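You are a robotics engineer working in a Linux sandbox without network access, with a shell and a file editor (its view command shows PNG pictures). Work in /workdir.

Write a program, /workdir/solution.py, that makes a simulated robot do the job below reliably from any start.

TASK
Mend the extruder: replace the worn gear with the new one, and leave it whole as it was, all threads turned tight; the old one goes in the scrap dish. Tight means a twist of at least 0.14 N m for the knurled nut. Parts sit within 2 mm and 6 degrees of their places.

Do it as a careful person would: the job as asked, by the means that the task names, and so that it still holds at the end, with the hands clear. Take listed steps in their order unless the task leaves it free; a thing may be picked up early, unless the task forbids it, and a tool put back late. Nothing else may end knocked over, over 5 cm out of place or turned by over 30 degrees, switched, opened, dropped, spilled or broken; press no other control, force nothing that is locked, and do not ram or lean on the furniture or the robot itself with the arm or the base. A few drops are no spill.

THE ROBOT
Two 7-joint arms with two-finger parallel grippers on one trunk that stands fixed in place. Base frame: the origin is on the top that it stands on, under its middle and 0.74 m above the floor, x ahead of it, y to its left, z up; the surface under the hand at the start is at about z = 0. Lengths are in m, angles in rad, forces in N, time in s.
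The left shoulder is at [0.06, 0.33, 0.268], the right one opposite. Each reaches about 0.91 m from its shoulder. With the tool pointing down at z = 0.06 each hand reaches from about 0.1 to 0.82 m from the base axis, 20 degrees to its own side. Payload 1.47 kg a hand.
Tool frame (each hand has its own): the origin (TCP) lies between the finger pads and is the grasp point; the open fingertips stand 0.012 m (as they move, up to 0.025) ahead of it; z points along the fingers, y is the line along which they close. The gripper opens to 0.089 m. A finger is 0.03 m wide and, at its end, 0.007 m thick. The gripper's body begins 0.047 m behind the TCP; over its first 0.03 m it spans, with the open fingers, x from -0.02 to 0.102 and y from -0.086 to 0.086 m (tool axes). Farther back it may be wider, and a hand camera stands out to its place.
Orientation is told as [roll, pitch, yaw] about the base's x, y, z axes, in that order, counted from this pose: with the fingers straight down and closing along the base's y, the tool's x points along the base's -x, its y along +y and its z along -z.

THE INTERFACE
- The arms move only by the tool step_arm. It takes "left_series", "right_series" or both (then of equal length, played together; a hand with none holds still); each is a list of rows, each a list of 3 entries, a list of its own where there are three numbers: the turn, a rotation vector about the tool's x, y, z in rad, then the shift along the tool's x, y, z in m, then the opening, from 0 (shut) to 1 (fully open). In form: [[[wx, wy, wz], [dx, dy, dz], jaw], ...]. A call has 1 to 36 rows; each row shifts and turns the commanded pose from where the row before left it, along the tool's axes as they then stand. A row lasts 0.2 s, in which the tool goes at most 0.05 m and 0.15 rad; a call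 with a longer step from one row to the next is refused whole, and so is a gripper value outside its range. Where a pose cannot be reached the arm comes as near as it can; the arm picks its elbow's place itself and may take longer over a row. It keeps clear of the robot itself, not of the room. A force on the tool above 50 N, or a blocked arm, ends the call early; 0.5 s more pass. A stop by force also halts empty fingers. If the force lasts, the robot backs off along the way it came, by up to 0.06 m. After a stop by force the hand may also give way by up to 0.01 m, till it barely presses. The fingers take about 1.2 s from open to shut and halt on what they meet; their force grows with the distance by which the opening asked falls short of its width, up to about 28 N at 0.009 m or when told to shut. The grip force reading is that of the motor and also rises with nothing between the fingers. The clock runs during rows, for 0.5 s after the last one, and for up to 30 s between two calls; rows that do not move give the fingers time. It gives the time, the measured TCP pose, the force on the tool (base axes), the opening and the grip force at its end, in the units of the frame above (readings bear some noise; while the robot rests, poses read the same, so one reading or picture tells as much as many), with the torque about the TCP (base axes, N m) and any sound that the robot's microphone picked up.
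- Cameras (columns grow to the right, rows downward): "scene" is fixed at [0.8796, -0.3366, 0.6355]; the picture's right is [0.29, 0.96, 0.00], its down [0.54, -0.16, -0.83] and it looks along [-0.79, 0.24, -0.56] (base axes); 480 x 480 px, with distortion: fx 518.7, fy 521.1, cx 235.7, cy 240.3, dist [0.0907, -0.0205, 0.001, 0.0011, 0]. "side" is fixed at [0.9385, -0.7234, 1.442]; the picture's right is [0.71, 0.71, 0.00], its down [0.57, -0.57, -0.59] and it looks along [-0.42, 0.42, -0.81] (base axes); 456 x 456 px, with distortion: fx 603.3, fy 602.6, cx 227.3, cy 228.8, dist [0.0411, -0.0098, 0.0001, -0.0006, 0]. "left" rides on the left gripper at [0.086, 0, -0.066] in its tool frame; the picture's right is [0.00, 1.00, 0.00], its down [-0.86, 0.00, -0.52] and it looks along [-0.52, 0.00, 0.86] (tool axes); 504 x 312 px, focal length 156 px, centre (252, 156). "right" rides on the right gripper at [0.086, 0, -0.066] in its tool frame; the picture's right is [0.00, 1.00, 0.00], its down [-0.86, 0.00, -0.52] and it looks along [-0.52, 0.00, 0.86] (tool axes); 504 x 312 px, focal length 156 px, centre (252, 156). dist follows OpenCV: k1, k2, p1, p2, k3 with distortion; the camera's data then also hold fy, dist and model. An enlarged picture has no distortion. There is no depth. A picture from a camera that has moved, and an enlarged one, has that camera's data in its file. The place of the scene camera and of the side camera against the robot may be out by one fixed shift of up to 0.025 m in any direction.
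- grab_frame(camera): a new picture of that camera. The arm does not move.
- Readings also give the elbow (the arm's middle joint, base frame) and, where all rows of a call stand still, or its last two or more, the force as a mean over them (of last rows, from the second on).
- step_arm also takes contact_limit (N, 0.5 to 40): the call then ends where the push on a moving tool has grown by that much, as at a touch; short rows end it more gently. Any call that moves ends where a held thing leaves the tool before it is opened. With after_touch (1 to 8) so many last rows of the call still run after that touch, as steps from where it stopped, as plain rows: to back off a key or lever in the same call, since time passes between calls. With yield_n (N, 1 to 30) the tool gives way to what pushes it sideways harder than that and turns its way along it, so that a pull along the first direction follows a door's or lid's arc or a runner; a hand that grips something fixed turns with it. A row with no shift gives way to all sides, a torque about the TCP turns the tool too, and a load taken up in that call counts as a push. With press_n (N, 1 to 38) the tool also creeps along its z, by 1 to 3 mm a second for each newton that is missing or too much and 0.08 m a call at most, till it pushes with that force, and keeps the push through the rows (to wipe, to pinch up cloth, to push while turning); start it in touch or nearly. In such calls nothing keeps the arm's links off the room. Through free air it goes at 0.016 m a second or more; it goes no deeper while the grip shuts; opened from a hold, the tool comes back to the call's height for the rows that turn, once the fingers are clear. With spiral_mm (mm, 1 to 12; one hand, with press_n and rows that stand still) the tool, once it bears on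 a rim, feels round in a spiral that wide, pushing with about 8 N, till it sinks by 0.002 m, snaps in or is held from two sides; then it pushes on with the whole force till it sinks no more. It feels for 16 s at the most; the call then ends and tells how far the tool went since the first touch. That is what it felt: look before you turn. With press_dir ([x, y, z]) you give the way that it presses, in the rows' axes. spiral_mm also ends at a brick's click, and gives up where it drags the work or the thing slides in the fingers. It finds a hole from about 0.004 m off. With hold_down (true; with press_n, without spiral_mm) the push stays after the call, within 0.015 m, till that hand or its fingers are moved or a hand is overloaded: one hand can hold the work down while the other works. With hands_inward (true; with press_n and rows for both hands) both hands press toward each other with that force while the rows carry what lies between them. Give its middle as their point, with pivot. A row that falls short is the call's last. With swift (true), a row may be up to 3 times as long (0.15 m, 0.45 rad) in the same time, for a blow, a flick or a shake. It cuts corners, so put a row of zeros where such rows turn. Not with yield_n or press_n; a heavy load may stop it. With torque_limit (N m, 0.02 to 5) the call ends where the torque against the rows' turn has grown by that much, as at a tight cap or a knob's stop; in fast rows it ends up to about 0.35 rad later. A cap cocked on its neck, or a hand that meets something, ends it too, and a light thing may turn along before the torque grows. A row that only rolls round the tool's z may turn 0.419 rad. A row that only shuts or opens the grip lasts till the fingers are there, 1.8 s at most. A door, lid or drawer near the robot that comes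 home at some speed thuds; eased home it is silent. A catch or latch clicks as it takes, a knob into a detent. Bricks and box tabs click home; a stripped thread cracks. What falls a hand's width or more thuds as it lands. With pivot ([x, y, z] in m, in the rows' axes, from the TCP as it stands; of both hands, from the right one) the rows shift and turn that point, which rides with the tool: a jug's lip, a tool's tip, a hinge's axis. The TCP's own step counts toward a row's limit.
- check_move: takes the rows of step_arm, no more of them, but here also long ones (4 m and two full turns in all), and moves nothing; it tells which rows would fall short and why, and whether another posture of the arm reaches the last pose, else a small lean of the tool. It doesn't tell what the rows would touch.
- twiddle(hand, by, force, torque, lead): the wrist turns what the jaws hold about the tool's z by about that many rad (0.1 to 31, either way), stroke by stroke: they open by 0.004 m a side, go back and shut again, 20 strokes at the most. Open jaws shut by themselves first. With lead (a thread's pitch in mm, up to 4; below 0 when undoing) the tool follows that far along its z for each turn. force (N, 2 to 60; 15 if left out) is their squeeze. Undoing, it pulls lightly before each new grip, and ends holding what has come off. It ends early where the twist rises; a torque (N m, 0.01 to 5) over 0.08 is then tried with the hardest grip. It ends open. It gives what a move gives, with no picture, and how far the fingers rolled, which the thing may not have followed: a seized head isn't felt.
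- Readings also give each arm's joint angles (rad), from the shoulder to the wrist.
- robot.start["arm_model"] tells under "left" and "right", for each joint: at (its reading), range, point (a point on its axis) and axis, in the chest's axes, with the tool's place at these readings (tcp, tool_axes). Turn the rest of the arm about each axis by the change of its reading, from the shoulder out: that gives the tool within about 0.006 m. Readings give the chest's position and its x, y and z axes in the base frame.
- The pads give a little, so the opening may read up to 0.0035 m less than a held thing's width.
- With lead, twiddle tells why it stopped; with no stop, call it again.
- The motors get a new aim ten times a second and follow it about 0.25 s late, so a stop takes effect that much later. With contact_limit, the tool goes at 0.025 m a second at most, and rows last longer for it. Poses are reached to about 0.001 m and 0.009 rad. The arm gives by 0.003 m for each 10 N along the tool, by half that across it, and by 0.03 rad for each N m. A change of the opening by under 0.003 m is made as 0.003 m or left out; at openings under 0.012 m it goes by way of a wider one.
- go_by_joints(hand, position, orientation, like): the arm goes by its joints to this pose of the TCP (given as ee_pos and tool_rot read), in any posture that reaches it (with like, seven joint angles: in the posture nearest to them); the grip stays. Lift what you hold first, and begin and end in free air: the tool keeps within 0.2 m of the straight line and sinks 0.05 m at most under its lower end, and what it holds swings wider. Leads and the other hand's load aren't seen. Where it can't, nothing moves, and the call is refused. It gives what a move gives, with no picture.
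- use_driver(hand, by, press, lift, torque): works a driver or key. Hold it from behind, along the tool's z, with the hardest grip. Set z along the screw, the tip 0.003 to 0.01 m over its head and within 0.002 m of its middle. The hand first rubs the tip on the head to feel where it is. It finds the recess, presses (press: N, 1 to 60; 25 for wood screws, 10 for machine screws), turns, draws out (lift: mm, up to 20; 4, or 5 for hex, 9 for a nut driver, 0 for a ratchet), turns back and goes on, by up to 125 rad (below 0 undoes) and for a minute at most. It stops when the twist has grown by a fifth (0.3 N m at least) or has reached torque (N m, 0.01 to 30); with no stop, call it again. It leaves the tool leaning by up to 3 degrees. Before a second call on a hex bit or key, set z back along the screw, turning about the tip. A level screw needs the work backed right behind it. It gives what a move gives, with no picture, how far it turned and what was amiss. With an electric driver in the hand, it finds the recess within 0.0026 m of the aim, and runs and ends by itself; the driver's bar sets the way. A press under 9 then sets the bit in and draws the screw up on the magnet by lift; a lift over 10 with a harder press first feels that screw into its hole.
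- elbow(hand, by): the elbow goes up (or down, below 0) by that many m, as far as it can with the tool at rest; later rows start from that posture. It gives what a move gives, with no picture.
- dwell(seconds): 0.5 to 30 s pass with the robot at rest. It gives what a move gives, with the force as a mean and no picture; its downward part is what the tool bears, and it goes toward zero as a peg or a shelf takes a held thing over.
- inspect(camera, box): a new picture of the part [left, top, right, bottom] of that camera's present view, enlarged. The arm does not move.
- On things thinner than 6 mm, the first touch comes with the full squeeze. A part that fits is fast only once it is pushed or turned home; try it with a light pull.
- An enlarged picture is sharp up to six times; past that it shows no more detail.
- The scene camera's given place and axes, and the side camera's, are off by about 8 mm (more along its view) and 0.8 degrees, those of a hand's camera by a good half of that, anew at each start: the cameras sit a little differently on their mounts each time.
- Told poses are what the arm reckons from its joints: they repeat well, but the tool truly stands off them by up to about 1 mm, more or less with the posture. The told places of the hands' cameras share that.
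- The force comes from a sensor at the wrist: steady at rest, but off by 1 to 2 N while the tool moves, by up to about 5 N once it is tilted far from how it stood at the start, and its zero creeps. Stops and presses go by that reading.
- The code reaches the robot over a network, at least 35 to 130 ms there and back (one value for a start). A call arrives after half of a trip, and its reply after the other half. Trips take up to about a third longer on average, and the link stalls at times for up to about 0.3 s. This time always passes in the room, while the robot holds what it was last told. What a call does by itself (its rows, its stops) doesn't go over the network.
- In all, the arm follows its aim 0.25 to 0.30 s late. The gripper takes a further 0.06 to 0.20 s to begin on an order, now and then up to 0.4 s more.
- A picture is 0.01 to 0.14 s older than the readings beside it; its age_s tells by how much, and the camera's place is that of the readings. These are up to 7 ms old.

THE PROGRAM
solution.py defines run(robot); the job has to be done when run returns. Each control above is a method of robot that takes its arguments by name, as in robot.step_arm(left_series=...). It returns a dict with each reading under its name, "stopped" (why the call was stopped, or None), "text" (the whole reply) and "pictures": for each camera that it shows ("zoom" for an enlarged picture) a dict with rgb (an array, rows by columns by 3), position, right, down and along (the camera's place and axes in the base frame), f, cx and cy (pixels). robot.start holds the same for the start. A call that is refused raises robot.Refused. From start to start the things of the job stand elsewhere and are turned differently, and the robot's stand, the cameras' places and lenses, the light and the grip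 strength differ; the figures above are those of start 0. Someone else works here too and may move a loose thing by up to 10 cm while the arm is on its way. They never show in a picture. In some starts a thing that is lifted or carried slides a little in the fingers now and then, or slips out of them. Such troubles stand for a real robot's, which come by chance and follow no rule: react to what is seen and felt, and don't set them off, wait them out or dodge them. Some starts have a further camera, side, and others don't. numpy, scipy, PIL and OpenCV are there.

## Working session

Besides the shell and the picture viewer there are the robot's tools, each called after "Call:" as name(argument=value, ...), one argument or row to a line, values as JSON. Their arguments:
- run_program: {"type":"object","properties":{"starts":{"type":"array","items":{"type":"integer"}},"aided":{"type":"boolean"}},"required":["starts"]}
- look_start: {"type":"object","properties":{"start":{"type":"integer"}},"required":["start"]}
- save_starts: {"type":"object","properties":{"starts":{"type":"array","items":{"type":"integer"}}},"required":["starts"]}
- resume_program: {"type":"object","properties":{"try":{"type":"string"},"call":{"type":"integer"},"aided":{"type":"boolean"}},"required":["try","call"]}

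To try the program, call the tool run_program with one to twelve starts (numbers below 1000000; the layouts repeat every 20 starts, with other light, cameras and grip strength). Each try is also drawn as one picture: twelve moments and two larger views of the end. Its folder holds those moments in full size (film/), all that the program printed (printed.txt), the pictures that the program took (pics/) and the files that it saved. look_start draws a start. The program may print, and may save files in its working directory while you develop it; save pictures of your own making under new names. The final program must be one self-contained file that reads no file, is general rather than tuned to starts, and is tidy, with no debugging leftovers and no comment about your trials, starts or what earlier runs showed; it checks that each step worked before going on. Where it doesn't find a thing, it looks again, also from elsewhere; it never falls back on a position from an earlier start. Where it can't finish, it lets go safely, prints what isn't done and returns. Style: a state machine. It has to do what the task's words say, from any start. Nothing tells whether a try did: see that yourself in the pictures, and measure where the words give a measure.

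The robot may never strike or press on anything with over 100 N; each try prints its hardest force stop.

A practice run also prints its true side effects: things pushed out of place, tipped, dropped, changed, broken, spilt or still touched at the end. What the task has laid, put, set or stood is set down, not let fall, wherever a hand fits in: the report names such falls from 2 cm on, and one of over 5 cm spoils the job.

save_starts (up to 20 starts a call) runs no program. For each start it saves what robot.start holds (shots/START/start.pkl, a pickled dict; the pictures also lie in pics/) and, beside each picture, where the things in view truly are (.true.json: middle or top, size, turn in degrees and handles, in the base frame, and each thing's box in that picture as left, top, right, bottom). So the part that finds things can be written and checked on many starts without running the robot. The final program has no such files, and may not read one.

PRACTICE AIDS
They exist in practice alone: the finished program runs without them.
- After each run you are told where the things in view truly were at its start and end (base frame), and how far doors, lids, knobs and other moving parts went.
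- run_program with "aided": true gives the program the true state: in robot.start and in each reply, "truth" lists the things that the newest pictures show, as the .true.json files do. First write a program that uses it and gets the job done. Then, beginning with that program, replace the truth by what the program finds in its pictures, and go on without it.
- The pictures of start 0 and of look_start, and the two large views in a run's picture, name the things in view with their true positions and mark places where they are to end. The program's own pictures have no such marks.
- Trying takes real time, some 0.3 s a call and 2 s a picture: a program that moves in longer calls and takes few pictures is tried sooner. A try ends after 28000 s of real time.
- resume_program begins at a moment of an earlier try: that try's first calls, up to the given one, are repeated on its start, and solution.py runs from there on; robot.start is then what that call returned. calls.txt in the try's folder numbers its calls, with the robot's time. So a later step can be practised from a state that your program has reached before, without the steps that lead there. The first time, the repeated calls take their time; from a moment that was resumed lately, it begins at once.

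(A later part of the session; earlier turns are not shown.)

```bash
cd /workdir; cat src/d_hand.py src/e_find.py
```

```text
# ---------------------------------------------------------------- the hand

FLIP = pose(R=np.diag([-1.0, 1.0, -1.0]))
CAMERA = pose((0.0863, 0, -0.0655), R=rotvec(Y * -0.5443) @ rotvec(UP * TURN / 4))
FULL_OPENING, FINGER_CORNER = 0.0887, np.array([0.015, 0, 0.0245])
WRIST_LIMIT = 2.45


class Trouble(Exception):
    """A step has not worked; the text says what was seen or felt."""


class Lost(Exception):
    """A thing has been looked for everywhere in vain."""


def pointing_down(at, yaw, pitch=0.0):
    return pose(at, R=rotvec(UP * yaw) @ rotvec(Y * pitch)) @ FLIP


def raised(T, by):
    return pose(UP * by) @ T


def clearance(tool, opening, points):
    """How far the pads, the fingers, their links and the body with the camera keep off the points."""
    x, y, z = apply(inverse(tool), points).T[:, :, None]
    middle_x, half_x, half_y, front = np.array([(0, 0.016, opening / 2 + 0.009, 0.026),
                                                (0, 0.016, opening / 2 + 0.017, 0.008),
                                                (0, 0.022, opening / 2 + 0.04, -0.012),
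                                                (0.05, 0.072, 0.086, -0.045)]).T
    return np.maximum(np.maximum(abs(x - middle_x) - half_x, abs(y) - half_y), z - front).min()


def steps_through(poses):
    steps = [inverse(a) @ b for a, b in zip(poses, poses[1:])]
    return [(turn_of(step), place(step)) for step in steps]


class Hand:
    def __init__(self, robot, side):
        self.robot, self.side = robot, side
        self.sign = 1 if side == 'left' else -1
        self.shoulder, self.other_shoulder = (np.array([0.06, y * self.sign, 0.268]) for y in (0.33, -0.33))
        self.mount = np.eye(4)
        self.read(robot.start)
        self.lens = self.look()
        self.opening = min(self.width, FULL_OPENING)

    def read(self, reply):
        def reading(name):
            return np.array(reply[f'{self.side}_{name}'], float)
        self.tool = pose(reading('ee_pos'), R=Rotation.from_euler('xyz', reading('tool_rot')).as_matrix()) @ FLIP
        self.force, self.torque = reading('contact_force'), reading('wrist_torque')
        self.width = float(reading('grip_width'))
        self.joints = reading('joint angles')
        self.wrist = self.joints[6] * self.sign
        self.stopped = reply.get('stopped')
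        return reply

    def series(self, steps):
        jaw = self.opening / FULL_OPENING
        return {f'{self.side}_series': [[list(map(float, turn)), list(map(float, shift)), jaw] for turn, shift in steps]}

    def play(self, steps, **options):
        """Plays (turn, shift) steps and tells whether all ran. Only a call with a limit may end early."""
        for first in range(0, len(steps), 36):
            self.read(self.robot.step_arm(**self.series(steps[first:first + 36]), **options))
            if self.stopped and not options:
                raise Trouble(self.stopped)
            if self.stopped:
                return False
        return True

    def follow(self, poses, **options):
        return self.play(steps_through(poses), **options)

    def move(self, goal, step=0.04, **options):
        """Goes straight to a pose that is near in its turn."""
        shift, turn = place(goal) - place(self.tool), turn_of(goal @ inverse(self.tool))
        count = int(max(length(shift) / step, length(turn) / 0.14)) + 1
        return self.follow([nudged(self.tool, np.r_[shift, turn] * i / count) for i in range(count + 1)], **options)

    def is_at(self, goal):
        return length(place(goal) - place(self.tool)) < 4 * MM and length(turn_of(goal @ inverse(self.tool))) < 0.06

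    def rise(self, by, step=0.04, **options):
        return self.move(raised(self.tool, by), step, **options)

    def bearing(self, at):
        return np.arctan2(at[..., 1] - self.shoulder[1], at[..., 0] - self.shoulder[0])

    def wrist_for(self, at, yaw):
        """About how the wrist stands when the hand is at that place with that yaw."""
        return wrap(yaw - self.bearing(at) - np.pi)

    def yaw_for(self, at, wrist):
        return self.bearing(at) + np.pi + wrist

    def travel(self, goal):
        """Goes to a pose in an arc about the shoulder, turning the way round that the wrist allows."""
        def polar(T, wrist):
            at = place(T)
            lean = turn_of(inverse(pointing_down(ZERO, self.yaw_for(at, wrist))) @ T)
            return np.r_[self.bearing(at), length(flat(at - self.shoulder)), at[2], wrist, lean]

        def tool(bearing, reach, z, wrist, *lean):
            at = flat(self.shoulder) + reach * radial(bearing) + UP * z
            return pointing_down(at, self.yaw_for(at, wrist)) @ pose(R=rotvec(lean))
        now = self.wrist + wrap(self.wrist_for(place(self.tool), heading(self.tool)) - self.wrist)
        a, b = polar(self.tool, now), polar(goal, self.wrist_for(place(goal), heading(goal)))
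        bearing, reach, z, wrist, *lean = b - a
        far, turn = length([bearing * max(a[1], b[1]), reach, z]), abs(bearing + wrist) + length(lean)
        self.follow([tool(*way) for way in np.linspace(a, b, int(max(far / 0.04, turn / 0.14)) + 2)])

    def spin(self, by, lead=0.0, step=0.41, **options):
        """Rolls about the tool's axis, anticlockwise from above, and rises by lead with each turn."""
        count = int(abs(by) / step) + 1
        return self.play([(-UP * by / count, -UP * lead * by / count / TURN)] * count, **options)

    def could_play(self, steps):
        return 'fall short' not in self.robot.check_move(**self.series(steps))['text']

    def free_turn(self, wrist):
        """The roll toward that angle of the wrist, as far as the rest of the robot leaves room for it."""
        for by in (wrist - self.wrist) * np.linspace(1, 0.15, 7):
            if self.could_play([(-UP * (by + 0.15 * np.sign(by)) / 6, ZERO)] * 6):
                return by
        return 0.0

    def unwind(self):
        """Takes the arm back to its usual posture, high over the table, if its shoulder has wound up."""
        if abs(self.joints[2]) < 1.4:
            return False
        self.rise(0.28 - self.tool[2, 3])
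        usual = self.joints * (1, 0, 0, 1, 0, 1, 1) + np.eye(7)[0] * self.joints[2]
        orientation = Rotation.from_matrix((self.tool @ FLIP)[:3, :3]).as_euler('xyz')
        with suppress(self.robot.Refused):
            self.read(self.robot.go_by_joints(hand=self.side, position=place(self.tool).tolist(),
                                              orientation=orientation.tolist(), like=usual.tolist()))
        return True

    def grip(self, opening):
        self.opening = opening
        self.play([(ZERO, ZERO)])

    def look(self, points=None):
        """A picture, enlarged on the points if there are any. The camera's place also tells the tool's."""
        if points is None:
            picture = self.robot.grab_frame(camera=self.side)['pictures'][self.side]
        else:
            seen = apply(inverse(self.tool @ CAMERA @ self.mount), points)
            size = self.lens.size
            uv = size / 2 + self.lens.f * seen[:, :2] / np.maximum(seen[:, 2:], MM)
            half = np.clip((np.ptp(uv, axis=0) / size).max(), 1 / 6, 1) * size / 2
            middle = np.clip((uv.min(0) + uv.max(0)) / 2, half, size - half)
            window = [int(round(x)) for x in np.r_[middle - half, middle + half]]
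            picture = self.robot.inspect(camera=self.side, box=window)['pictures']['zoom']
        view = View(picture, self.mount)
        self.tool = view.told @ inverse(CAMERA)
        return view

    def ease_to(self, goal):
        """A small move that always ends from the same side, so that the joints' play repeats."""
        self.follow([self.tool, pose(np.array([1.5, 1.5, 2]) * MM) @ goal, goal])

    def twiddle(self, **options):
        self.read(self.robot.twiddle(hand=self.side, **options))
        self.opening = self.width
        return self.stopped or ''


def around(T, half, below=0.0, above=0.0):
    """The corners of a box round a part."""
    return apply(T, [(x, y, z) for x in (-half[0], half[0]) for y in (-half[1], half[1]) for z in (-below, above)])


# ---------------------------------------------------------------- finding parts in pictures

Kind = namedtuple('Kind', 'edges rough turns step half height width above opening wheel')
NUT = Kind(NUT_SHAPE.edges, NUT_SHAPE.rough, NUT_SHAPE.turns, 0.5 * MM, np.array([11, 11]) * MM,
           NUT_HEIGHT, width=22 * MM, above=15 * MM, opening=34 * MM, wheel=NUT_SHAPE)
GEAR = Kind(GEAR_SHAPE.edges, GEAR_SHAPE.rough, GEAR_SHAPE.turns, 0.5 * MM, np.array([18, 18]) * MM,
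            GEAR_HEIGHT, width=34.3 * MM, above=18 * MM, opening=46 * MM, wheel=GEAR_SHAPE)
COVER = Kind(cover_edges, cover_edges, np.arange(-3, 4) * 0.03, MM, COVER_HALF,
             COVER_HEIGHT, width=46 * MM, above=17 * MM, opening=60 * MM, wheel=None)
FRAME = Kind(frame_edges, frame_edges, np.arange(-3, 4) * 0.03, MM, np.array([53, 23]) * MM,
             83.7 * MM, width=None, above=None, opening=None, wheel=None)

SEEN, CLEARLY_SEEN = 0.58, 0.75
FREE = np.array([5 * MM] * 3 + [0.2] * 3)
STANDING = np.array([5 * MM, 5 * MM, 0, 0, 0, 0.2])
DISH_SIZE, DISH_RIM = 75 * MM, 25 * MM
LEANING = np.radians(38)


def middle(kind, T):
    """The middle of a nut's or gear's disc, or of another part's top."""
    return apply(T, -UP * kind.wheel.thickness / 2) if kind.wheel else place(T)


def bottom(kind, T):
    return apply(T, kind.wheel.hull)[:, 2].min() if kind.wheel else T[2, 3] - kind.height


def top(kind, T):
    return apply(T, kind.wheel.hull)[:, 2].max() if kind.wheel else T[2, 3]


def standing(kind, T, at):
    """The pose shifted so that the part rests on that point."""
    return pose(at - flat(middle(kind, T)) - UP * bottom(kind, T)) @ T


def rests(kind, at, on_side=False):
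    """The ways in which a part can lie at that point of a surface."""
    if kind.wheel:
        turns = [ZERO, X * np.pi, *ring(0, LEANING, 12)[0][:12 * (kind is GEAR)],
                 *ring(0, np.pi / 2, 24)[0][:24 * on_side]]
    else:
        turns = np.outer(np.arange(0, TURN if kind is FRAME else np.pi, 0.15), UP)
    return [standing(kind, pose(R=rotvec(turn)), at) for turn in turns]


def has_fallen(T):
    return tilt(T) > LEANING + 0.2


def pin_down(view, kind, guess, span=2 * MM, depth=4 * MM, leans=(ZERO,), play=FREE):
    """The part's exact pose, from a guess that is good to within span."""
    guesses = [nudged(guess, np.r_[0, 0, 0, lean]) @ pose(yaw=turn) for lean in leans for turn in kind.turns]
    shifts = grid((view.axes[:, 0], span, kind.step), (view.axes[:, 1], span, kind.step),
                  (unit(place(guess) - view.eye), depth, 4 * kind.step))
    if not play[2]:
        shifts = grid((X, span, kind.step), (Y, span, kind.step))
    return best(refine([view], kind.edges, fit.pose, play, reaches=(3, 2, 1.5))
                for fit in search([view], kind.edges, guesses, shifts, kind.step))


def detect(view, kind, guesses, span, depth=4 * MM):
    """The part's exact pose, from rough guesses at how and where it lies, the likeliest first."""
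    step = 1.5 * MM
    shifts = grid((X, span, step), (Y, span, step))
    rough = search([view], kind.rough, guesses, shifts, step)
    plain = search([view], kind.rough, guesses[:1], shifts, step, keep=2) if len(guesses) > 1 else []
    fit = best(pin_down(view, kind, guess.pose, depth=depth) for guess in rough + plain)
    if fit.quality < CLEARLY_SEEN:
        leans = grid((X, 0.12, 0.12), (Y, 0.12, 0.12))
        fit = best([fit] + [pin_down(view, kind, guess.pose, 1.5 * MM, depth, leans) for guess in rough[:2]])
    return fit


def either_way_up(view, kind, fit):
    """The better of a nut's or gear's fit and the one with its hub on the disc's other face."""
    if not kind.wheel:
        return fit
    other = pin_down(view, kind, fit.pose @ pose(-UP * kind.wheel.thickness, R=rotvec(X * np.pi)), MM, 0)
    return other if other.quality > fit.quality + 0.02 else fit


def lumps(view, near, radius):
    """The places round a point where edges crowd within that radius and hardly any lie about it."""
    step = 2 * MM
    cells = (grid((X, 0.1, step), (Y, 0.1, step)) + near).reshape(101, 101, 3)
    out = length(cells[20:-20, 20:-20] - near) / radius
    inner, outer = out < 1.1, (out > 1.5) & (out < 2.1)
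    busy = length(sample(view.flow(1), view.project(cells)))
    score = cv2.filter2D(busy, -1, inner / inner.sum() - 1.5 * outer / outer.sum())
    peaks = (score == ndimage.maximum_filter(score, 15)) & (score > 0.33)
    return cells[peaks][np.argsort(-score[peaks])]


def colour_masks(view):
    """Where the picture is the cover's red, the dish's green and the board's blue."""
    rgb = cv2.GaussianBlur(view.rgb, (0, 0), 0.8) + 8
    greyish = rgb[(rgb.max(2) < 1.35 * rgb.min(2)) & (rgb.min(2) > 50) & (rgb.max(2) < 250)]
    cast = np.median(greyish / greyish.mean(1, keepdims=True), axis=0) if len(greyish) else 1
    r, g, b = np.moveaxis(rgb / cast, 2, 0)
    return {'red': (r > 1.6 * g) & (g - b < 0.2 * (r - g)),
            'green': (g > 1.18 * r) & (g > 1.18 * b),
            'blue': (b > 1.25 * r) & (b > 1.08 * g)}


def patch(view, colour, z, size):
    """The patch of that colour, at height z, that is most like a rectangle of that size."""
    fits = [Fit(0, None)]
    mask = colour_masks(view)[colour].astype(np.uint8)
    for contour in cv2.findContours(mask, cv2.RETR_EXTERNAL, cv2.CHAIN_APPROX_NONE)[0]:
        if len(contour) < 12:
            continue
        centre, sides, angle = cv2.minAreaRect(view.onto(contour[:, 0], z)[:, :2].astype(np.float32))
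        ratios = (np.sort(sides)[::-1] + MM) / size
        if np.hypot(*centre) < 0.75 and centre[0] > 0.05:
            yaw = np.radians(angle + 90 * (sides[1] > sides[0]))
            fits.append(Fit(np.minimum(ratios, 1 / ratios).prod(), pose((*centre, z), yaw)))
    return best(fits)


def is_warm(view, kind, T):
    """Whether the part's top is red or tan rather than white or grey."""
    points = apply(T, ring(-UP * 3 * MM, 0.75 * kind.half[1], 24)[0])
    r, _, b = np.median(sample(view.rgb, view.project(points)[None])[0], axis=0)
    return r > 1.4 * b


def calibrate(views, fits):
    """The camera's mount and the cover's pose that explain all views, with the misfit left in pixels."""
    mount, T = np.eye(4), fits[0].pose
    matches = [view.match(cover_edges, fit.pose, 1.5) for view, fit in zip(views, fits)]
    for tolerance in (100, 100, 10, 2, 1, 1):
        rows = []
        for m in matches:
            m.view.correct(mount)
            misfit, slope, points = m.misfit(T)
            axes, eye = m.view.axes, m.view.eye
            rows.append((np.c_[slope, np.cross(points - place(T), slope),
                               -slope @ axes, -np.cross(points - eye, slope) @ axes], misfit))
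        slopes, misfit = join(*rows)
        step = solve(slopes, misfit, tolerance, 1.0)
        T, mount = nudged(T, step[:6]), mount @ nudged(np.eye(4), step[6:])
    return mount, T, max(np.median(abs(misfit)) for _, misfit in rows)
```

```bash
cd /workdir; cat src/f_cell.py
```

```text
# ---------------------------------------------------------------- looking for, taking and placing things

CLEAR = 0.145
NEAREST, FARTHEST = 0.26, 0.67
CELL = 5 * MM
SEATED = 1.5 * MM
LEANED_IN, LAID_BACK = -0.2, 1.2
AIMS = [ZERO, ZERO, *ring(0, 0.8 * MM, 6)[0], *ring(0, 1.7 * MM, 10)[0]]


class Thing:
    def __init__(self, name, kind, warm=None, seen=SEEN):
        self.name, self.kind, self.warm, self.seen = name, kind, warm, seen
        self.pose = None
        self.yaw = None
        self.bad_yaws = []
        self.strayed = self.raked = False


class Bench:
    """The working hand with what it knows about the things on the table."""

    def __init__(self, hand, extruder, board, dish):
        self.hand, self.board, self.dish = hand, board, dish
        self.frame = Thing('extruder', FRAME, seen=0.45)
        self.cover = Thing('cover', COVER, warm=True)
        self.nuts = [Thing('nut', NUT), Thing('nut', NUT)]
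        self.old_gear, self.new_gear = Thing('worn gear', GEAR, warm=True), Thing('new gear', GEAR, warm=False)
        self.frame.pose = extruder
        self.table = 0.0
        self.room = None
        self.bad_spots = []
        self.held = self.grip = None

    # ---- moving

    def go(self, goal):
        """Up, across and, feeling for obstacles, down."""
        hand = self.hand
        if hand.tool[2, 3] < CLEAR - 5 * MM:
            hand.rise(CLEAR - hand.tool[2, 3])
        over = raised(goal, max(0, CLEAR - goal[2, 3]))
        hand.travel(over)
        if hand.unwind():
            hand.travel(over)
        if not hand.is_at(over):
            hand.move(pose(place(over), R=hand.tool[:3, :3]))
            hand.travel(over)
        if goal[2, 3] < CLEAR - MM:
            if not hand.is_at(over):
                raise Trouble('the hand cannot reach the place')
            if not hand.move(goal, 0.01, contact_limit=6):
                raise Trouble('the hand met something on its way down')

    def within_reach(self, at):
        """The nearest place that suits the arm; close in and high up, its elbow would stand out behind."""
        out, nearest = flat(at - self.hand.shoulder), NEAREST + 0.6 * max(0, at[2] - CLEAR)
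        at = at + unit(out) * (np.clip(length(out), nearest, FARTHEST) - length(out))
        for post, distance in ((self.hand.other_shoulder, 0.26), (ZERO, 0.2)):
            at = at + unit(flat(at - post)) * max(0, distance - length(flat(at - post)))
        return at

    def hover(self, at, height, wrist=0.0):
        at = self.within_reach(flat(at) + UP * height)
        self.go(pointing_down(at, self.hand.yaw_for(at, wrist)))

    def obstacles(self, but):
        """Points on top of all that the hand must keep off."""
        frame = [box(np.array([x, y]) * MM, z * MM, 6 * MM)[0]
                 for x, y, z in ((53, 23, -21), (43, 27, -62), (60, 43, -75))]
        frame += [ring(np.array([-16.4, 0, -9.5]) * MM, 6 * MM, 6)[0], np.outer((-1, 1), X * STUD_X) + UP * STUD_TOP]
        robot = [ring(UP * 0.03, 0.075, 24)[0], ring(UP, 0.05, 24)[0], ring(self.hand.other_shoulder, 0.12, 48)[0]]
        points = [apply(self.frame.pose, np.concatenate(frame)), *robot]
        if self.dish is not None:
            points.append(apply(self.dish, box((DISH_SIZE / 2,) * 2, 5 * MM, 4 * MM)[0]))
        for thing in self.things(but):
            points.append(apply(thing.pose, box(thing.kind.half, 0, 5 * MM)[0]))
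        return np.concatenate(points)

    def things(self, but):
        return [thing for thing in (self.cover, self.old_gear, self.new_gear, *self.nuts)
                if thing is not but and thing.pose is not None]

    def easiest(self, thing, tools, opening=None, axis=UP):
        """Of these tool poses, the one with most room and least strain whose fingers close across the axis."""
        points = self.obstacles(thing)

        def merit(tool):
            yaw = heading(tool)
            wrist = abs(self.hand.wrist_for(place(tool), yaw))
            return (min(clearance(tool, opening or thing.kind.opening, points), 0.012) / MM
                    - 0.5 * wrist - 100 * (wrist > WRIST_LIMIT) - 100 * abs(tool[:3, 1] @ axis)
                    + 30 * min(tool[2, 0], 0) - (0 if thing.yaw is None else abs(wrap(yaw - thing.yaw)))
                    - 8 * sum(abs(wrap(yaw - bad, np.pi)) < 0.7 for bad in thing.bad_yaws))
        return max(tools, key=merit)

    def grasp_for(self, thing):
        """The hand leans with a leaning thing, but only so far."""
        turns, lean = (0, np.pi) if thing.kind is COVER else np.arange(36) * TURN / 36, tilt(thing.pose)
        T = righted(thing.pose, lean if lean < 0.04 else max(0, lean - 0.25))
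        grasps = [T @ pose(UP * thing.kind.above, turn) @ FLIP for turn in turns]
        return self.easiest(thing, grasps, axis=thing.pose[:3, 2] * (lean > 0.25) + UP * (lean <= 0.25))

    # ---- looking

    def look_at(self, kind, T, margin):
        return self.hand.look(around(T, kind.half + margin, min(kind.height, 0.03), 5 * MM))

    def accept(self, thing, view, fit):
        """Takes the fit for the thing's pose if it is good and is not another thing's."""
        on_side = abs(fit.pose[2, 2]) < 0.5
        if fit.quality < thing.seen - 0.13 * on_side or thing.warm not in (None, is_warm(view, thing.kind, fit.pose)):
            return False
        if thing.kind is NUT and any(other.kind is NUT and length(place(other.pose) - place(fit.pose)) < 0.015
                                     for other in self.things(thing)):
            return False
        turned = thing.kind is COVER and fit.pose[:3, 0] @ thing.pose[:3, 0] < 0
        thing.pose = fit.pose @ pose(yaw=np.pi * turned)
        return True

    def see(self, thing, span=0.012):
        """Looks from where the hand is whether the thing lies about where it was."""
        kind, view = thing.kind, self.look_at(thing.kind, thing.pose, span)
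        if kind is FRAME:
            return self.accept(thing, view, pin_down(view, FRAME, thing.pose, span, play=STANDING))
        fit = pin_down(view, kind, thing.pose, 3 * MM)
        if fit.quality < CLEARLY_SEEN:
            level = pose(place(thing.pose), heading(thing.pose))
            fit = best([fit, detect(view, kind, [level, thing.pose][:1 + (tilt(thing.pose) > 0.1)], span)])
        return self.accept(thing, view, either_way_up(view, kind, fit) if thing.strayed else fit)

    def study(self, thing, near):
        """Looks from three sides for a nut or gear that may lie any way up at about that place."""
        kind, at, views = thing.kind, flat(near) + UP * self.table, []
        for wrist in np.array([2, 0, -2]) * np.copysign(1, self.hand.wrist):
            self.hover(at, CLEAR, wrist)
            views.append(self.hand.look(around(pose(at), kind.half + 0.02, 0, kind.width)))
        step = 1.5 * MM
        shifts = grid((X, 0.015, step), (Y, 0.015, step), (UP, 6 * MM, 3 * MM)) + UP * 6 * MM
        guesses = search(views, kind.rough, rests(kind, at, on_side=True), shifts, step, keep=5)
        return self.accept(thing, views[1], best(refine(views, kind.edges, guess.pose @ pose(yaw=turn), FREE)
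                                                 for guess in guesses for turn in kind.turns))

    def search_round(self, thing, station):
        """Takes an enlarged look at whatever resembles the thing round that point of the table."""
        kind, step = thing.kind, 2 * MM
        view = self.hand.look(around(pose(station), (0.09, 0.09)))
        heights = [0.0] if kind is FRAME else [3 * MM]
        if kind is not FRAME and length(flat(station - place(self.frame.pose))) < 0.12:
            heights += [0.06, 0.08]
        guesses = [T for z in heights for T in rests(kind, view.onto(view.project(station), self.table + z))]
        tried = []
        for guess in search([view], kind.rough, guesses, grid((X, 0.08, step), (Y, 0.08, step)), step, keep=12):
            at = flat(middle(kind, guess.pose)) + UP * bottom(kind, guess.pose)
            if guess.quality > 0.3 and len(tried) < 4 and all(length(at - other) > 0.015 for other in tried):
                tried.append(at)
                close = self.look_at(kind, guess.pose, 0.012)
                fit = detect(close, kind, rests(kind, at), 6 * MM, 0.012)
                if self.accept(thing, close, either_way_up(close, kind, fit)):
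                    return True
        if not kind.wheel:
            return False
        strange = [at for at in lumps(view, station + UP * kind.half[0], kind.half[0])
                   if all(length(at - place(other.pose)) > 0.03 for other in self.things(thing))]
        return any(self.study(thing, at) for at in strange[:2])

    def hunt(self, thing, near):
        """Searches the table outward from a point, from one side and then from two others."""
        stations = grid((X, 0.4, 0.12), (Y, 0.6, 0.12)) + flat(near) + UP * self.table
        stations = [at for at in stations[np.argsort(length(stations - near), kind='stable')]
                    if 0.03 < at[0] < 0.58 and length(self.within_reach(at) - at) < 0.1]
        for wrist, count in ((0, 9), (2, 9), (-2, None), (0, None)):
            for station in stations[:count]:
                self.hover(station, 0.2, wrist)
                if self.search_round(thing, station):
                    return
        raise Lost(f'the {thing.name} is nowhere to be seen')

    def see_from_above(self, thing):
        if has_fallen(thing.pose):
            return self.study(thing, middle(thing.kind, thing.pose))
        self.go(pointing_down(flat(place(thing.pose)) + UP * CLEAR, heading(self.grasp_for(thing))))
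        return self.see(thing)

    def find(self, thing):
        """Ends with the thing the right way up and its pose freshly seen."""
        if thing.pose is None:
            self.hunt(thing, place(self.board))
        for _ in range(6):
            before = middle(thing.kind, thing.pose)
            if not self.see_from_above(thing):
                self.hunt(thing, before)
                if length(middle(thing.kind, thing.pose) - before) > 6 * MM:
                    thing.strayed, thing.bad_yaws = True, []
                    continue
            if not has_fallen(thing.pose):
                return
            self.tip(thing)
        raise Trouble(f'the {thing.name} is not clearly seen standing')

    def find_frame(self):
        """Measures the opened extruder, with the camera well ahead of whatever the hand holds."""
        for turn in (0, np.pi / 2, -np.pi / 2):
            yaw = self.along_frame() + turn
            self.go(pointing_down(flat(place(self.frame.pose)) + UP * CLEAR, yaw) @ pose(-0.06 * X))
            if self.see(self.frame, 6 * MM):
                return
        self.hunt(self.frame, place(self.frame.pose))
        raise Trouble('the extruder has been moved')

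    def along_frame(self):
        yaws = heading(self.frame.pose) + np.array([0, np.pi])
        return yaws[abs(self.hand.wrist_for(place(self.frame.pose), yaws)).argmin()]

    def find_colour(self, colour, z, size, near):
        """Brings the camera straight over a coloured thing and measures it from there."""
        for wrist, height in ((0, 0.16), (1.5, 0.16), (0, 0.28), (-1.5, 0.28), (1.5, 0.28), (2.4, 0.28)):
            for _ in range(3):
                at = self.within_reach(flat(near) + UP * height)
                over = pointing_down(at, self.hand.yaw_for(at, wrist)) @ pose(-0.06 * X)
                self.go(pose(self.within_reach(place(over)), R=over[:3, :3]))
                fit = patch(self.hand.look(), colour, z, size)
                if fit.quality < 0.3:
                    break
                moved, near = length(flat(place(fit.pose) - near)), place(fit.pose)
                if moved < 0.035:
                    fit = patch(self.hand.look(around(fit.pose, (0.07, 0.07))), colour, z, size)
                    if fit.quality > 0.75:
                        return fit.pose
                    break
        raise Trouble(f'no {colour} thing of the right size is to be seen')

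    def map_table(self):
        """Notes for each cell of the table how far it is from the nearest thing or edge."""
        cells = (grid((X, 0.3, CELL), (Y, 0.5, CELL)) + (0.3, 0, self.table)).reshape(121, 201, 3)
        bare = np.zeros(cells.shape[:2], bool)
        for wrist in (-1.6, 0, 1.6):
            self.hover(place(self.frame.pose), 0.24, wrist)
            view = self.hand.look()
            tone = np.log(sample(cv2.GaussianBlur(view.rgb, (0, 0), 1), view.project(cells)) + 8)
            grey = (np.ptp(tone, axis=2) < 0.35) & (tone.min(2) > np.log(50))
            tone -= np.median(tone[grey], axis=0)
            smooth = length(np.dstack(np.gradient(tone.mean(2)))) < 0.06
            bare |= smooth & (np.ptp(tone, axis=2) < 0.1) & (abs(tone.mean(2)) < 0.6)
        room = ndimage.distance_transform_edt(np.pad(bare, 1))[1:-1, 1:-1] * CELL
        areas = ndimage.label(room > 0.02)[0]
        beside = areas[(length(flat(cells - place(self.frame.pose))) < 0.11) & (cells[..., 0] < self.frame.pose[0, 3])]
        self.room = cells, room * np.isin(areas, beside[beside > 0])

    def room_for(self, thing):
        """The table's cells, and how far each is from anything but that thing."""
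        if self.room is None:
            self.map_table()
        cells, room = self.room
        for other in self.things(thing):
            room = np.minimum(room, length(flat(cells - place(other.pose))) - length(other.kind.half))
        for spot in self.bad_spots:
            room = np.minimum(room, length(flat(cells - spot)))
        return cells, room

    def room_at(self, thing, points):
        cells, room = self.room_for(thing)
        return ndimage.map_coordinates(room, np.moveaxis(points - cells[0, 0], -1, 0)[:2] / CELL, order=0)

    def free_spot(self, thing):
        """A bare place near the extruder with room for the thing and the fingers."""
        cells, room = self.room_for(thing)
        away, reach = length(flat(cells - place(self.frame.pose))), length(flat(cells - self.hand.shoulder))
        need = length(thing.kind.half) + 0.02
        cost = (abs(away - 0.115 - need) - 2 * np.minimum(room - need, 0.025) + 10 * np.maximum(need - room, 0)
                + 3 * np.maximum(abs(reach - 0.46) - 0.13, 0) + 3 * np.maximum(0.27 - cells[..., 0], 0))
        return cells.reshape(-1, 3)[cost.argmin()]

    def free_lanes(self, thing):
        """Bare spots, the best first, each with a yaw at which the hand has room to lie back across the arm."""
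        cells, room = self.room_for(thing)
        suits = (room > 0.035) & (length(flat(cells - self.hand.other_shoulder)) > 0.33)
        spots = cells[::3, ::3][suits[::3, ::3]]
        wrists = np.tile((-2.2, -1.9, -1.6, -1.3, 1.3, 1.6, 1.9, 2.2), len(spots))
        spots = spots.repeat(8, axis=0)
        yaws, out = self.hand.yaw_for(spots, wrists), flat(spots - self.hand.shoulder)
        lanes = spots + np.array([0, 0.05, 0.1, 0.15])[:, None, None] * radial(yaws)
        clear = KDTree(flat(self.obstacles(thing))).query(flat(spots + 0.24 * radial(yaws) - 0.04 * unit(out)))[0]
        spare = np.minimum(self.room_at(thing, lanes).min(0) - 0.05, clear - 0.11)
        cost = (-np.minimum(spare, 0.015) + 0.01 * abs(abs(wrists) - 1.5)
                + 0.02 * abs(length(out) - 0.45) + np.maximum(abs(length(out) - 0.46) - 0.13, 0))
        return [(spots[i], yaws[i]) for i in np.argsort(cost)[:60:6] if spare[i] > -0.02]

    def way_out(self, thing):
        """The shift that brings the thing farthest into the open; a long one has to end on the bare table."""
        at, points = flat(middle(thing.kind, thing.pose)), self.obstacles(thing)
        ways = np.concatenate([ring(0, far, 24)[0] for far in (0.015, 0.04, 0.065)])
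        walls = KDTree(flat(points[points[:, 2] > bottom(thing.kind, thing.pose) + 3 * MM]))
        gaps, room = walls.query(at + np.linspace(0, 1, 9)[:, None, None] * ways)[0], self.room_at(thing, at + ways)
        barred = (gaps.min(0) < gaps[0] - 3 * MM) | ((length(ways) > 0.02) & (room < 0.02))
        return ways[(np.minimum(gaps[-1], 0.07) + 2 * np.minimum(room, 0.04) - barred).argmax()]

    # ---- handling

    def close_on(self, thing):
        self.hand.grip(0)
        if abs(self.hand.width - thing.kind.width) > 2.5 * MM:
            raise Trouble(f'the fingers closed to {self.hand.width / MM:.0f} mm, not on the {thing.name}')

    def approach(self, thing, grasp):
        hand = self.hand
        hand.grip(thing.kind.opening)
        self.go(grasp @ pose(-0.025 * UP))
        if not hand.move(grasp, 5 * MM, contact_limit=4) and length(place(hand.tool) - place(grasp)) > 1.5 * MM:
            raise Trouble(f'a finger met something beside the {thing.name}')

    def surround(self, thing, grasp):
        """Brings the open fingers round the thing and centres them on it."""
        hand, before = self.hand, place(thing.pose)
        self.approach(thing, grasp)
        if not self.see(thing, 6 * MM) or has_fallen(thing.pose):
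            raise Trouble(f'the {thing.name} does not stand between the fingers')
        grasp = pose(place(thing.pose) - before) @ grasp
        if length(place(grasp) - place(hand.tool)) > 0.7 * MM:
            hand.move(grasp, 2 * MM, contact_limit=4)

    def lift(self, thing):
        """Draws the gripped thing gently off whatever it sits on."""
        grip = inverse(self.hand.tool) @ thing.pose
        free = raised(self.hand.tool, 0.02)
        if not any(self.hand.move(free, 3 * MM, contact_limit=5) for _ in range(2)):
            raise Trouble(f'the {thing.name} does not come free')
        self.held, self.grip = thing, grip
        self.measure_grip()

    def rake_out(self, thing):
        """Drags the thing into the open under the shut fingertips."""
        hand, way = self.hand, self.way_out(thing)
        at = flat(middle(thing.kind, thing.pose)) + UP * top(thing.kind, thing.pose)
        touch = self.easiest(thing, [pointing_down(at, yaw, pitch) @ pose((x, 0, -FINGER_CORNER[2]))
                                     for yaw in np.arange(24) * TURN / 24 for pitch in (0, 0.3, -0.3)
                                     for x in (0, 0.01, -0.01)], opening=MM)
        hand.grip(0)
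        self.go(raised(touch, 0.02))
        if not hand.move(raised(touch, -0.01), 2 * MM, contact_limit=2):
            down = (hand.tool[:3, :3].T @ -UP).tolist()
            hand.move(pose(way) @ hand.tool, 3 * MM, press_n=3, press_dir=down)
            thing.pose = pose(way) @ thing.pose
        hand.rise(0.03, 5 * MM)

    def take(self, thing, grasp, reach):
        """Grips and lifts the thing; a yaw of the hand that fails is shunned the next time."""
        awkward = bool(thing.bad_yaws) or clearance(grasp, thing.kind.opening, self.obstacles(thing)) < -2 * MM
        low = bottom(thing.kind, thing.pose) < self.table + 0.025
        thing.raked = thing.strayed and awkward and low and not thing.raked
        if thing.raked:
            self.rake_out(thing)
            raise Trouble(f'the {thing.name} lay hemmed in')
        thing.bad_yaws.append(heading(grasp))
        reach(thing, grasp)
        self.close_on(thing)
        thing.bad_yaws.clear()
        self.lift(thing)

    def pick(self, thing):
        if self.held is not thing:
            self.find(thing)
            self.take(thing, self.grasp_for(thing), self.surround)

    def measure_grip(self):
        """Checks that the thing is still held, and sees how it lies between the fingers."""
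        hand, thing = self.hand, self.held
        if hand.width < thing.kind.width - 4 * MM:
            raise Trouble(f'the {thing.name} has slipped out')
        view = self.look_at(thing.kind, hand.tool @ self.grip, 6 * MM)
        guess = hand.tool @ self.grip
        fit = pin_down(view, thing.kind, guess)
        if fit.quality < CLEARLY_SEEN - 0.1:
            leans = np.outer(np.arange(-5, 6) * 0.1, hand.tool[:3, 1])
            fit = best([fit, pin_down(view, thing.kind, guess, 7 * MM, 8 * MM, leans)])
        if fit.quality > SEEN:
            self.grip = inverse(hand.tool) @ fit.pose
        return fit.quality > SEEN

    def release(self, spare=None):
        thing, self.held = self.held, None
        thing.pose, thing.yaw = self.hand.tool @ self.grip, heading(self.hand.tool)
        self.hand.grip(thing.kind.opening if spare is None else thing.kind.width + spare)

    def tool_for(self, at, yaw):
        """The tool's pose, with that yaw, that holds the thing level with the middle of its top at that place."""
        T = pointing_down(ZERO, yaw) @ self.grip
        return pose(at, R=righted(T, min(tilt(T), 0.45))[:3, :3]) @ inverse(self.grip)

    def set_down(self, spot, yaws, spare=None):
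        """Lowers the held thing till it touches, and lets go."""
        hand, thing = self.hand, self.held
        at = spot + UP * thing.kind.height
        yaw = heading(self.easiest(thing, [self.tool_for(at, yaw) for yaw in yaws]))
        self.go(raised(self.tool_for(at, yaw), 0.035))
        self.measure_grip()
        goal = self.tool_for(at, yaw)
        for limit in (3, 6):
            if hand.move(raised(goal, -10 * MM), 3 * MM, contact_limit=limit):
                self.measure_grip()
                raise Trouble(f'nothing bears the {thing.name} there')
            if hand.tool[2, 3] < goal[2, 3] + 8 * MM:
                break
        else:
            self.room = None
            raise Trouble(f'the {thing.name} met something before it was down')
        self.release(spare)
        hand.rise(0.04, 0.01)

    def park(self, thing):
        """Stands the thing on a bare spot of the table."""
        self.pick(thing)
        self.bad_spots.append(self.free_spot(thing))
        self.set_down(self.bad_spots[-1], heading(self.hand.tool) + np.arange(24) * TURN / 24)
        self.bad_spots.pop()
        if not self.see(thing) or tilt(thing.pose) > 0.15:
            raise Trouble(f'the {thing.name} does not stand where it was put')

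    def tip(self, thing):
        """Gives a fallen nut or gear a quarter turn: takes it from above and sets it down with the hand laid back.

        One that can only be taken from the wrong side is set down as it is, where there is more room.
        """
        hand, kind, T = self.hand, thing.kind, thing.pose
        lanes, on_side = self.free_lanes(thing), T[2, 2] > -0.7
        if not lanes:
            raise Trouble(f'there is no room to turn the {thing.name} over')
        thing.yaw = np.arctan2(-T[1, 2], -T[0, 2])
        in_fingers = np.array([-7 if on_side else -5, 0, 18]) * MM
        grasp = self.easiest(thing, [pointing_down(middle(kind, T), yaw, LEANED_IN) @ pose(-in_fingers)
                                     for yaw in thing.yaw + np.arange(24) * TURN / 24], axis=T[:3, 2])
        grasp = raised(grasp, max(0, bottom(kind, T) + MM - apply(grasp, FINGER_CORNER)[2]))
        self.take(thing, grasp, self.approach)
        plans = [] if on_side and grasp[:3, 0] @ T[:3, 2] < 0 else [(*lane, LAID_BACK) for lane in lanes]
        for spot, yaw, pitch in plans + [(*lanes[0], LEANED_IN)]:
            down = standing(kind, pointing_down(ZERO, yaw, pitch) @ self.grip, spot) @ inverse(self.grip)
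            upright, laid = (pointing_down(flat(place(down)) + UP * CLEAR, yaw, angle) for angle in (0, pitch))
            self.go(upright)
            if hand.could_play(steps_through([hand.tool, laid, down])):
                break
        hand.move(laid)
        hand.move(raised(down, 0.012), 0.01, contact_limit=6)
        hand.move(raised(down, -2 * MM), 2 * MM, contact_limit=3)
        self.release(6 * MM)
        hand.rise(0.03, 5 * MM)
        hand.move(laid)
        hand.move(upright)
        thing.pose = standing(kind, thing.pose if abs(thing.pose[2, 2]) < 0.7 else pose(), spot)

    def aim(self, at, yaw):
        """Brings the middle of the held thing's top to that place, as the camera sees it."""
        for _ in range(3):
            self.hand.ease_to(self.tool_for(at, yaw))
            self.measure_grip()
            if length(flat(at - place(self.hand.tool @ self.grip))) < 0.45 * MM:
                return

    def height_over(self, at):
        return (self.hand.tool @ self.grip)[2, 3] - at[2]

    def thread_on(self, seat, yaw, rim, holds=None):
        """Feels for the pin or stud. The thing rides at height rim over its seat till it drops on, or holds."""
        hand, thing = self.hand, self.held
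        self.go(self.tool_for(seat + UP * (rim + 4 * MM), yaw))
        for offset in AIMS:
            self.aim(seat + offset + UP * (rim + 1.5 * MM), yaw)
            hand.rise(rim - 4 * MM - self.height_over(seat), MM, contact_limit=3)
            if holds() if holds else self.height_over(seat) < rim - 2 * MM:
                return
            hand.rise(rim + 3 * MM - self.height_over(seat), 2 * MM)
        raise Trouble(f'the {thing.name} does not find its way on')

    def push_home(self, seat, wiggle=0.0):
        """Slides the threaded thing down on to its seat, giving way to what pushes it aside."""
        hand = self.hand
        for attempt, limit in enumerate((4, 5, 6, 8, 8, 10)):
            hand.rise(-2 * MM - self.height_over(seat), 2 * MM, contact_limit=limit)
            if self.height_over(seat) < SEATED:
                return
            hand.move(pose(flat(hand.force) * 0.2 * MM) @ hand.tool @ pose(yaw=wiggle * (-1) ** (attempt // 2)))
        raise Trouble(f'the {self.held.name} sticks {self.height_over(seat) / MM:.0f} mm over its seat')

    def recover(self):
        """Gets the hand out of trouble and up into free air, with what it still holds."""
        hand = self.hand
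        if self.held is not None and hand.width < self.held.kind.width - 4 * MM:
            self.held.strayed = True
            self.release()
        if self.held is None:
            hand.grip(min(max(hand.opening, hand.width + 8 * MM), FULL_OPENING))
        if hand.tool[2, 3] < CLEAR and not hand.rise(CLEAR - hand.tool[2, 3], 5 * MM, contact_limit=8):
            if self.held is not None and hand.tool[2, 3] < CLEAR - 0.02:
                self.release()
            hand.rise(CLEAR - hand.tool[2, 3], 5 * MM, contact_limit=15)
```

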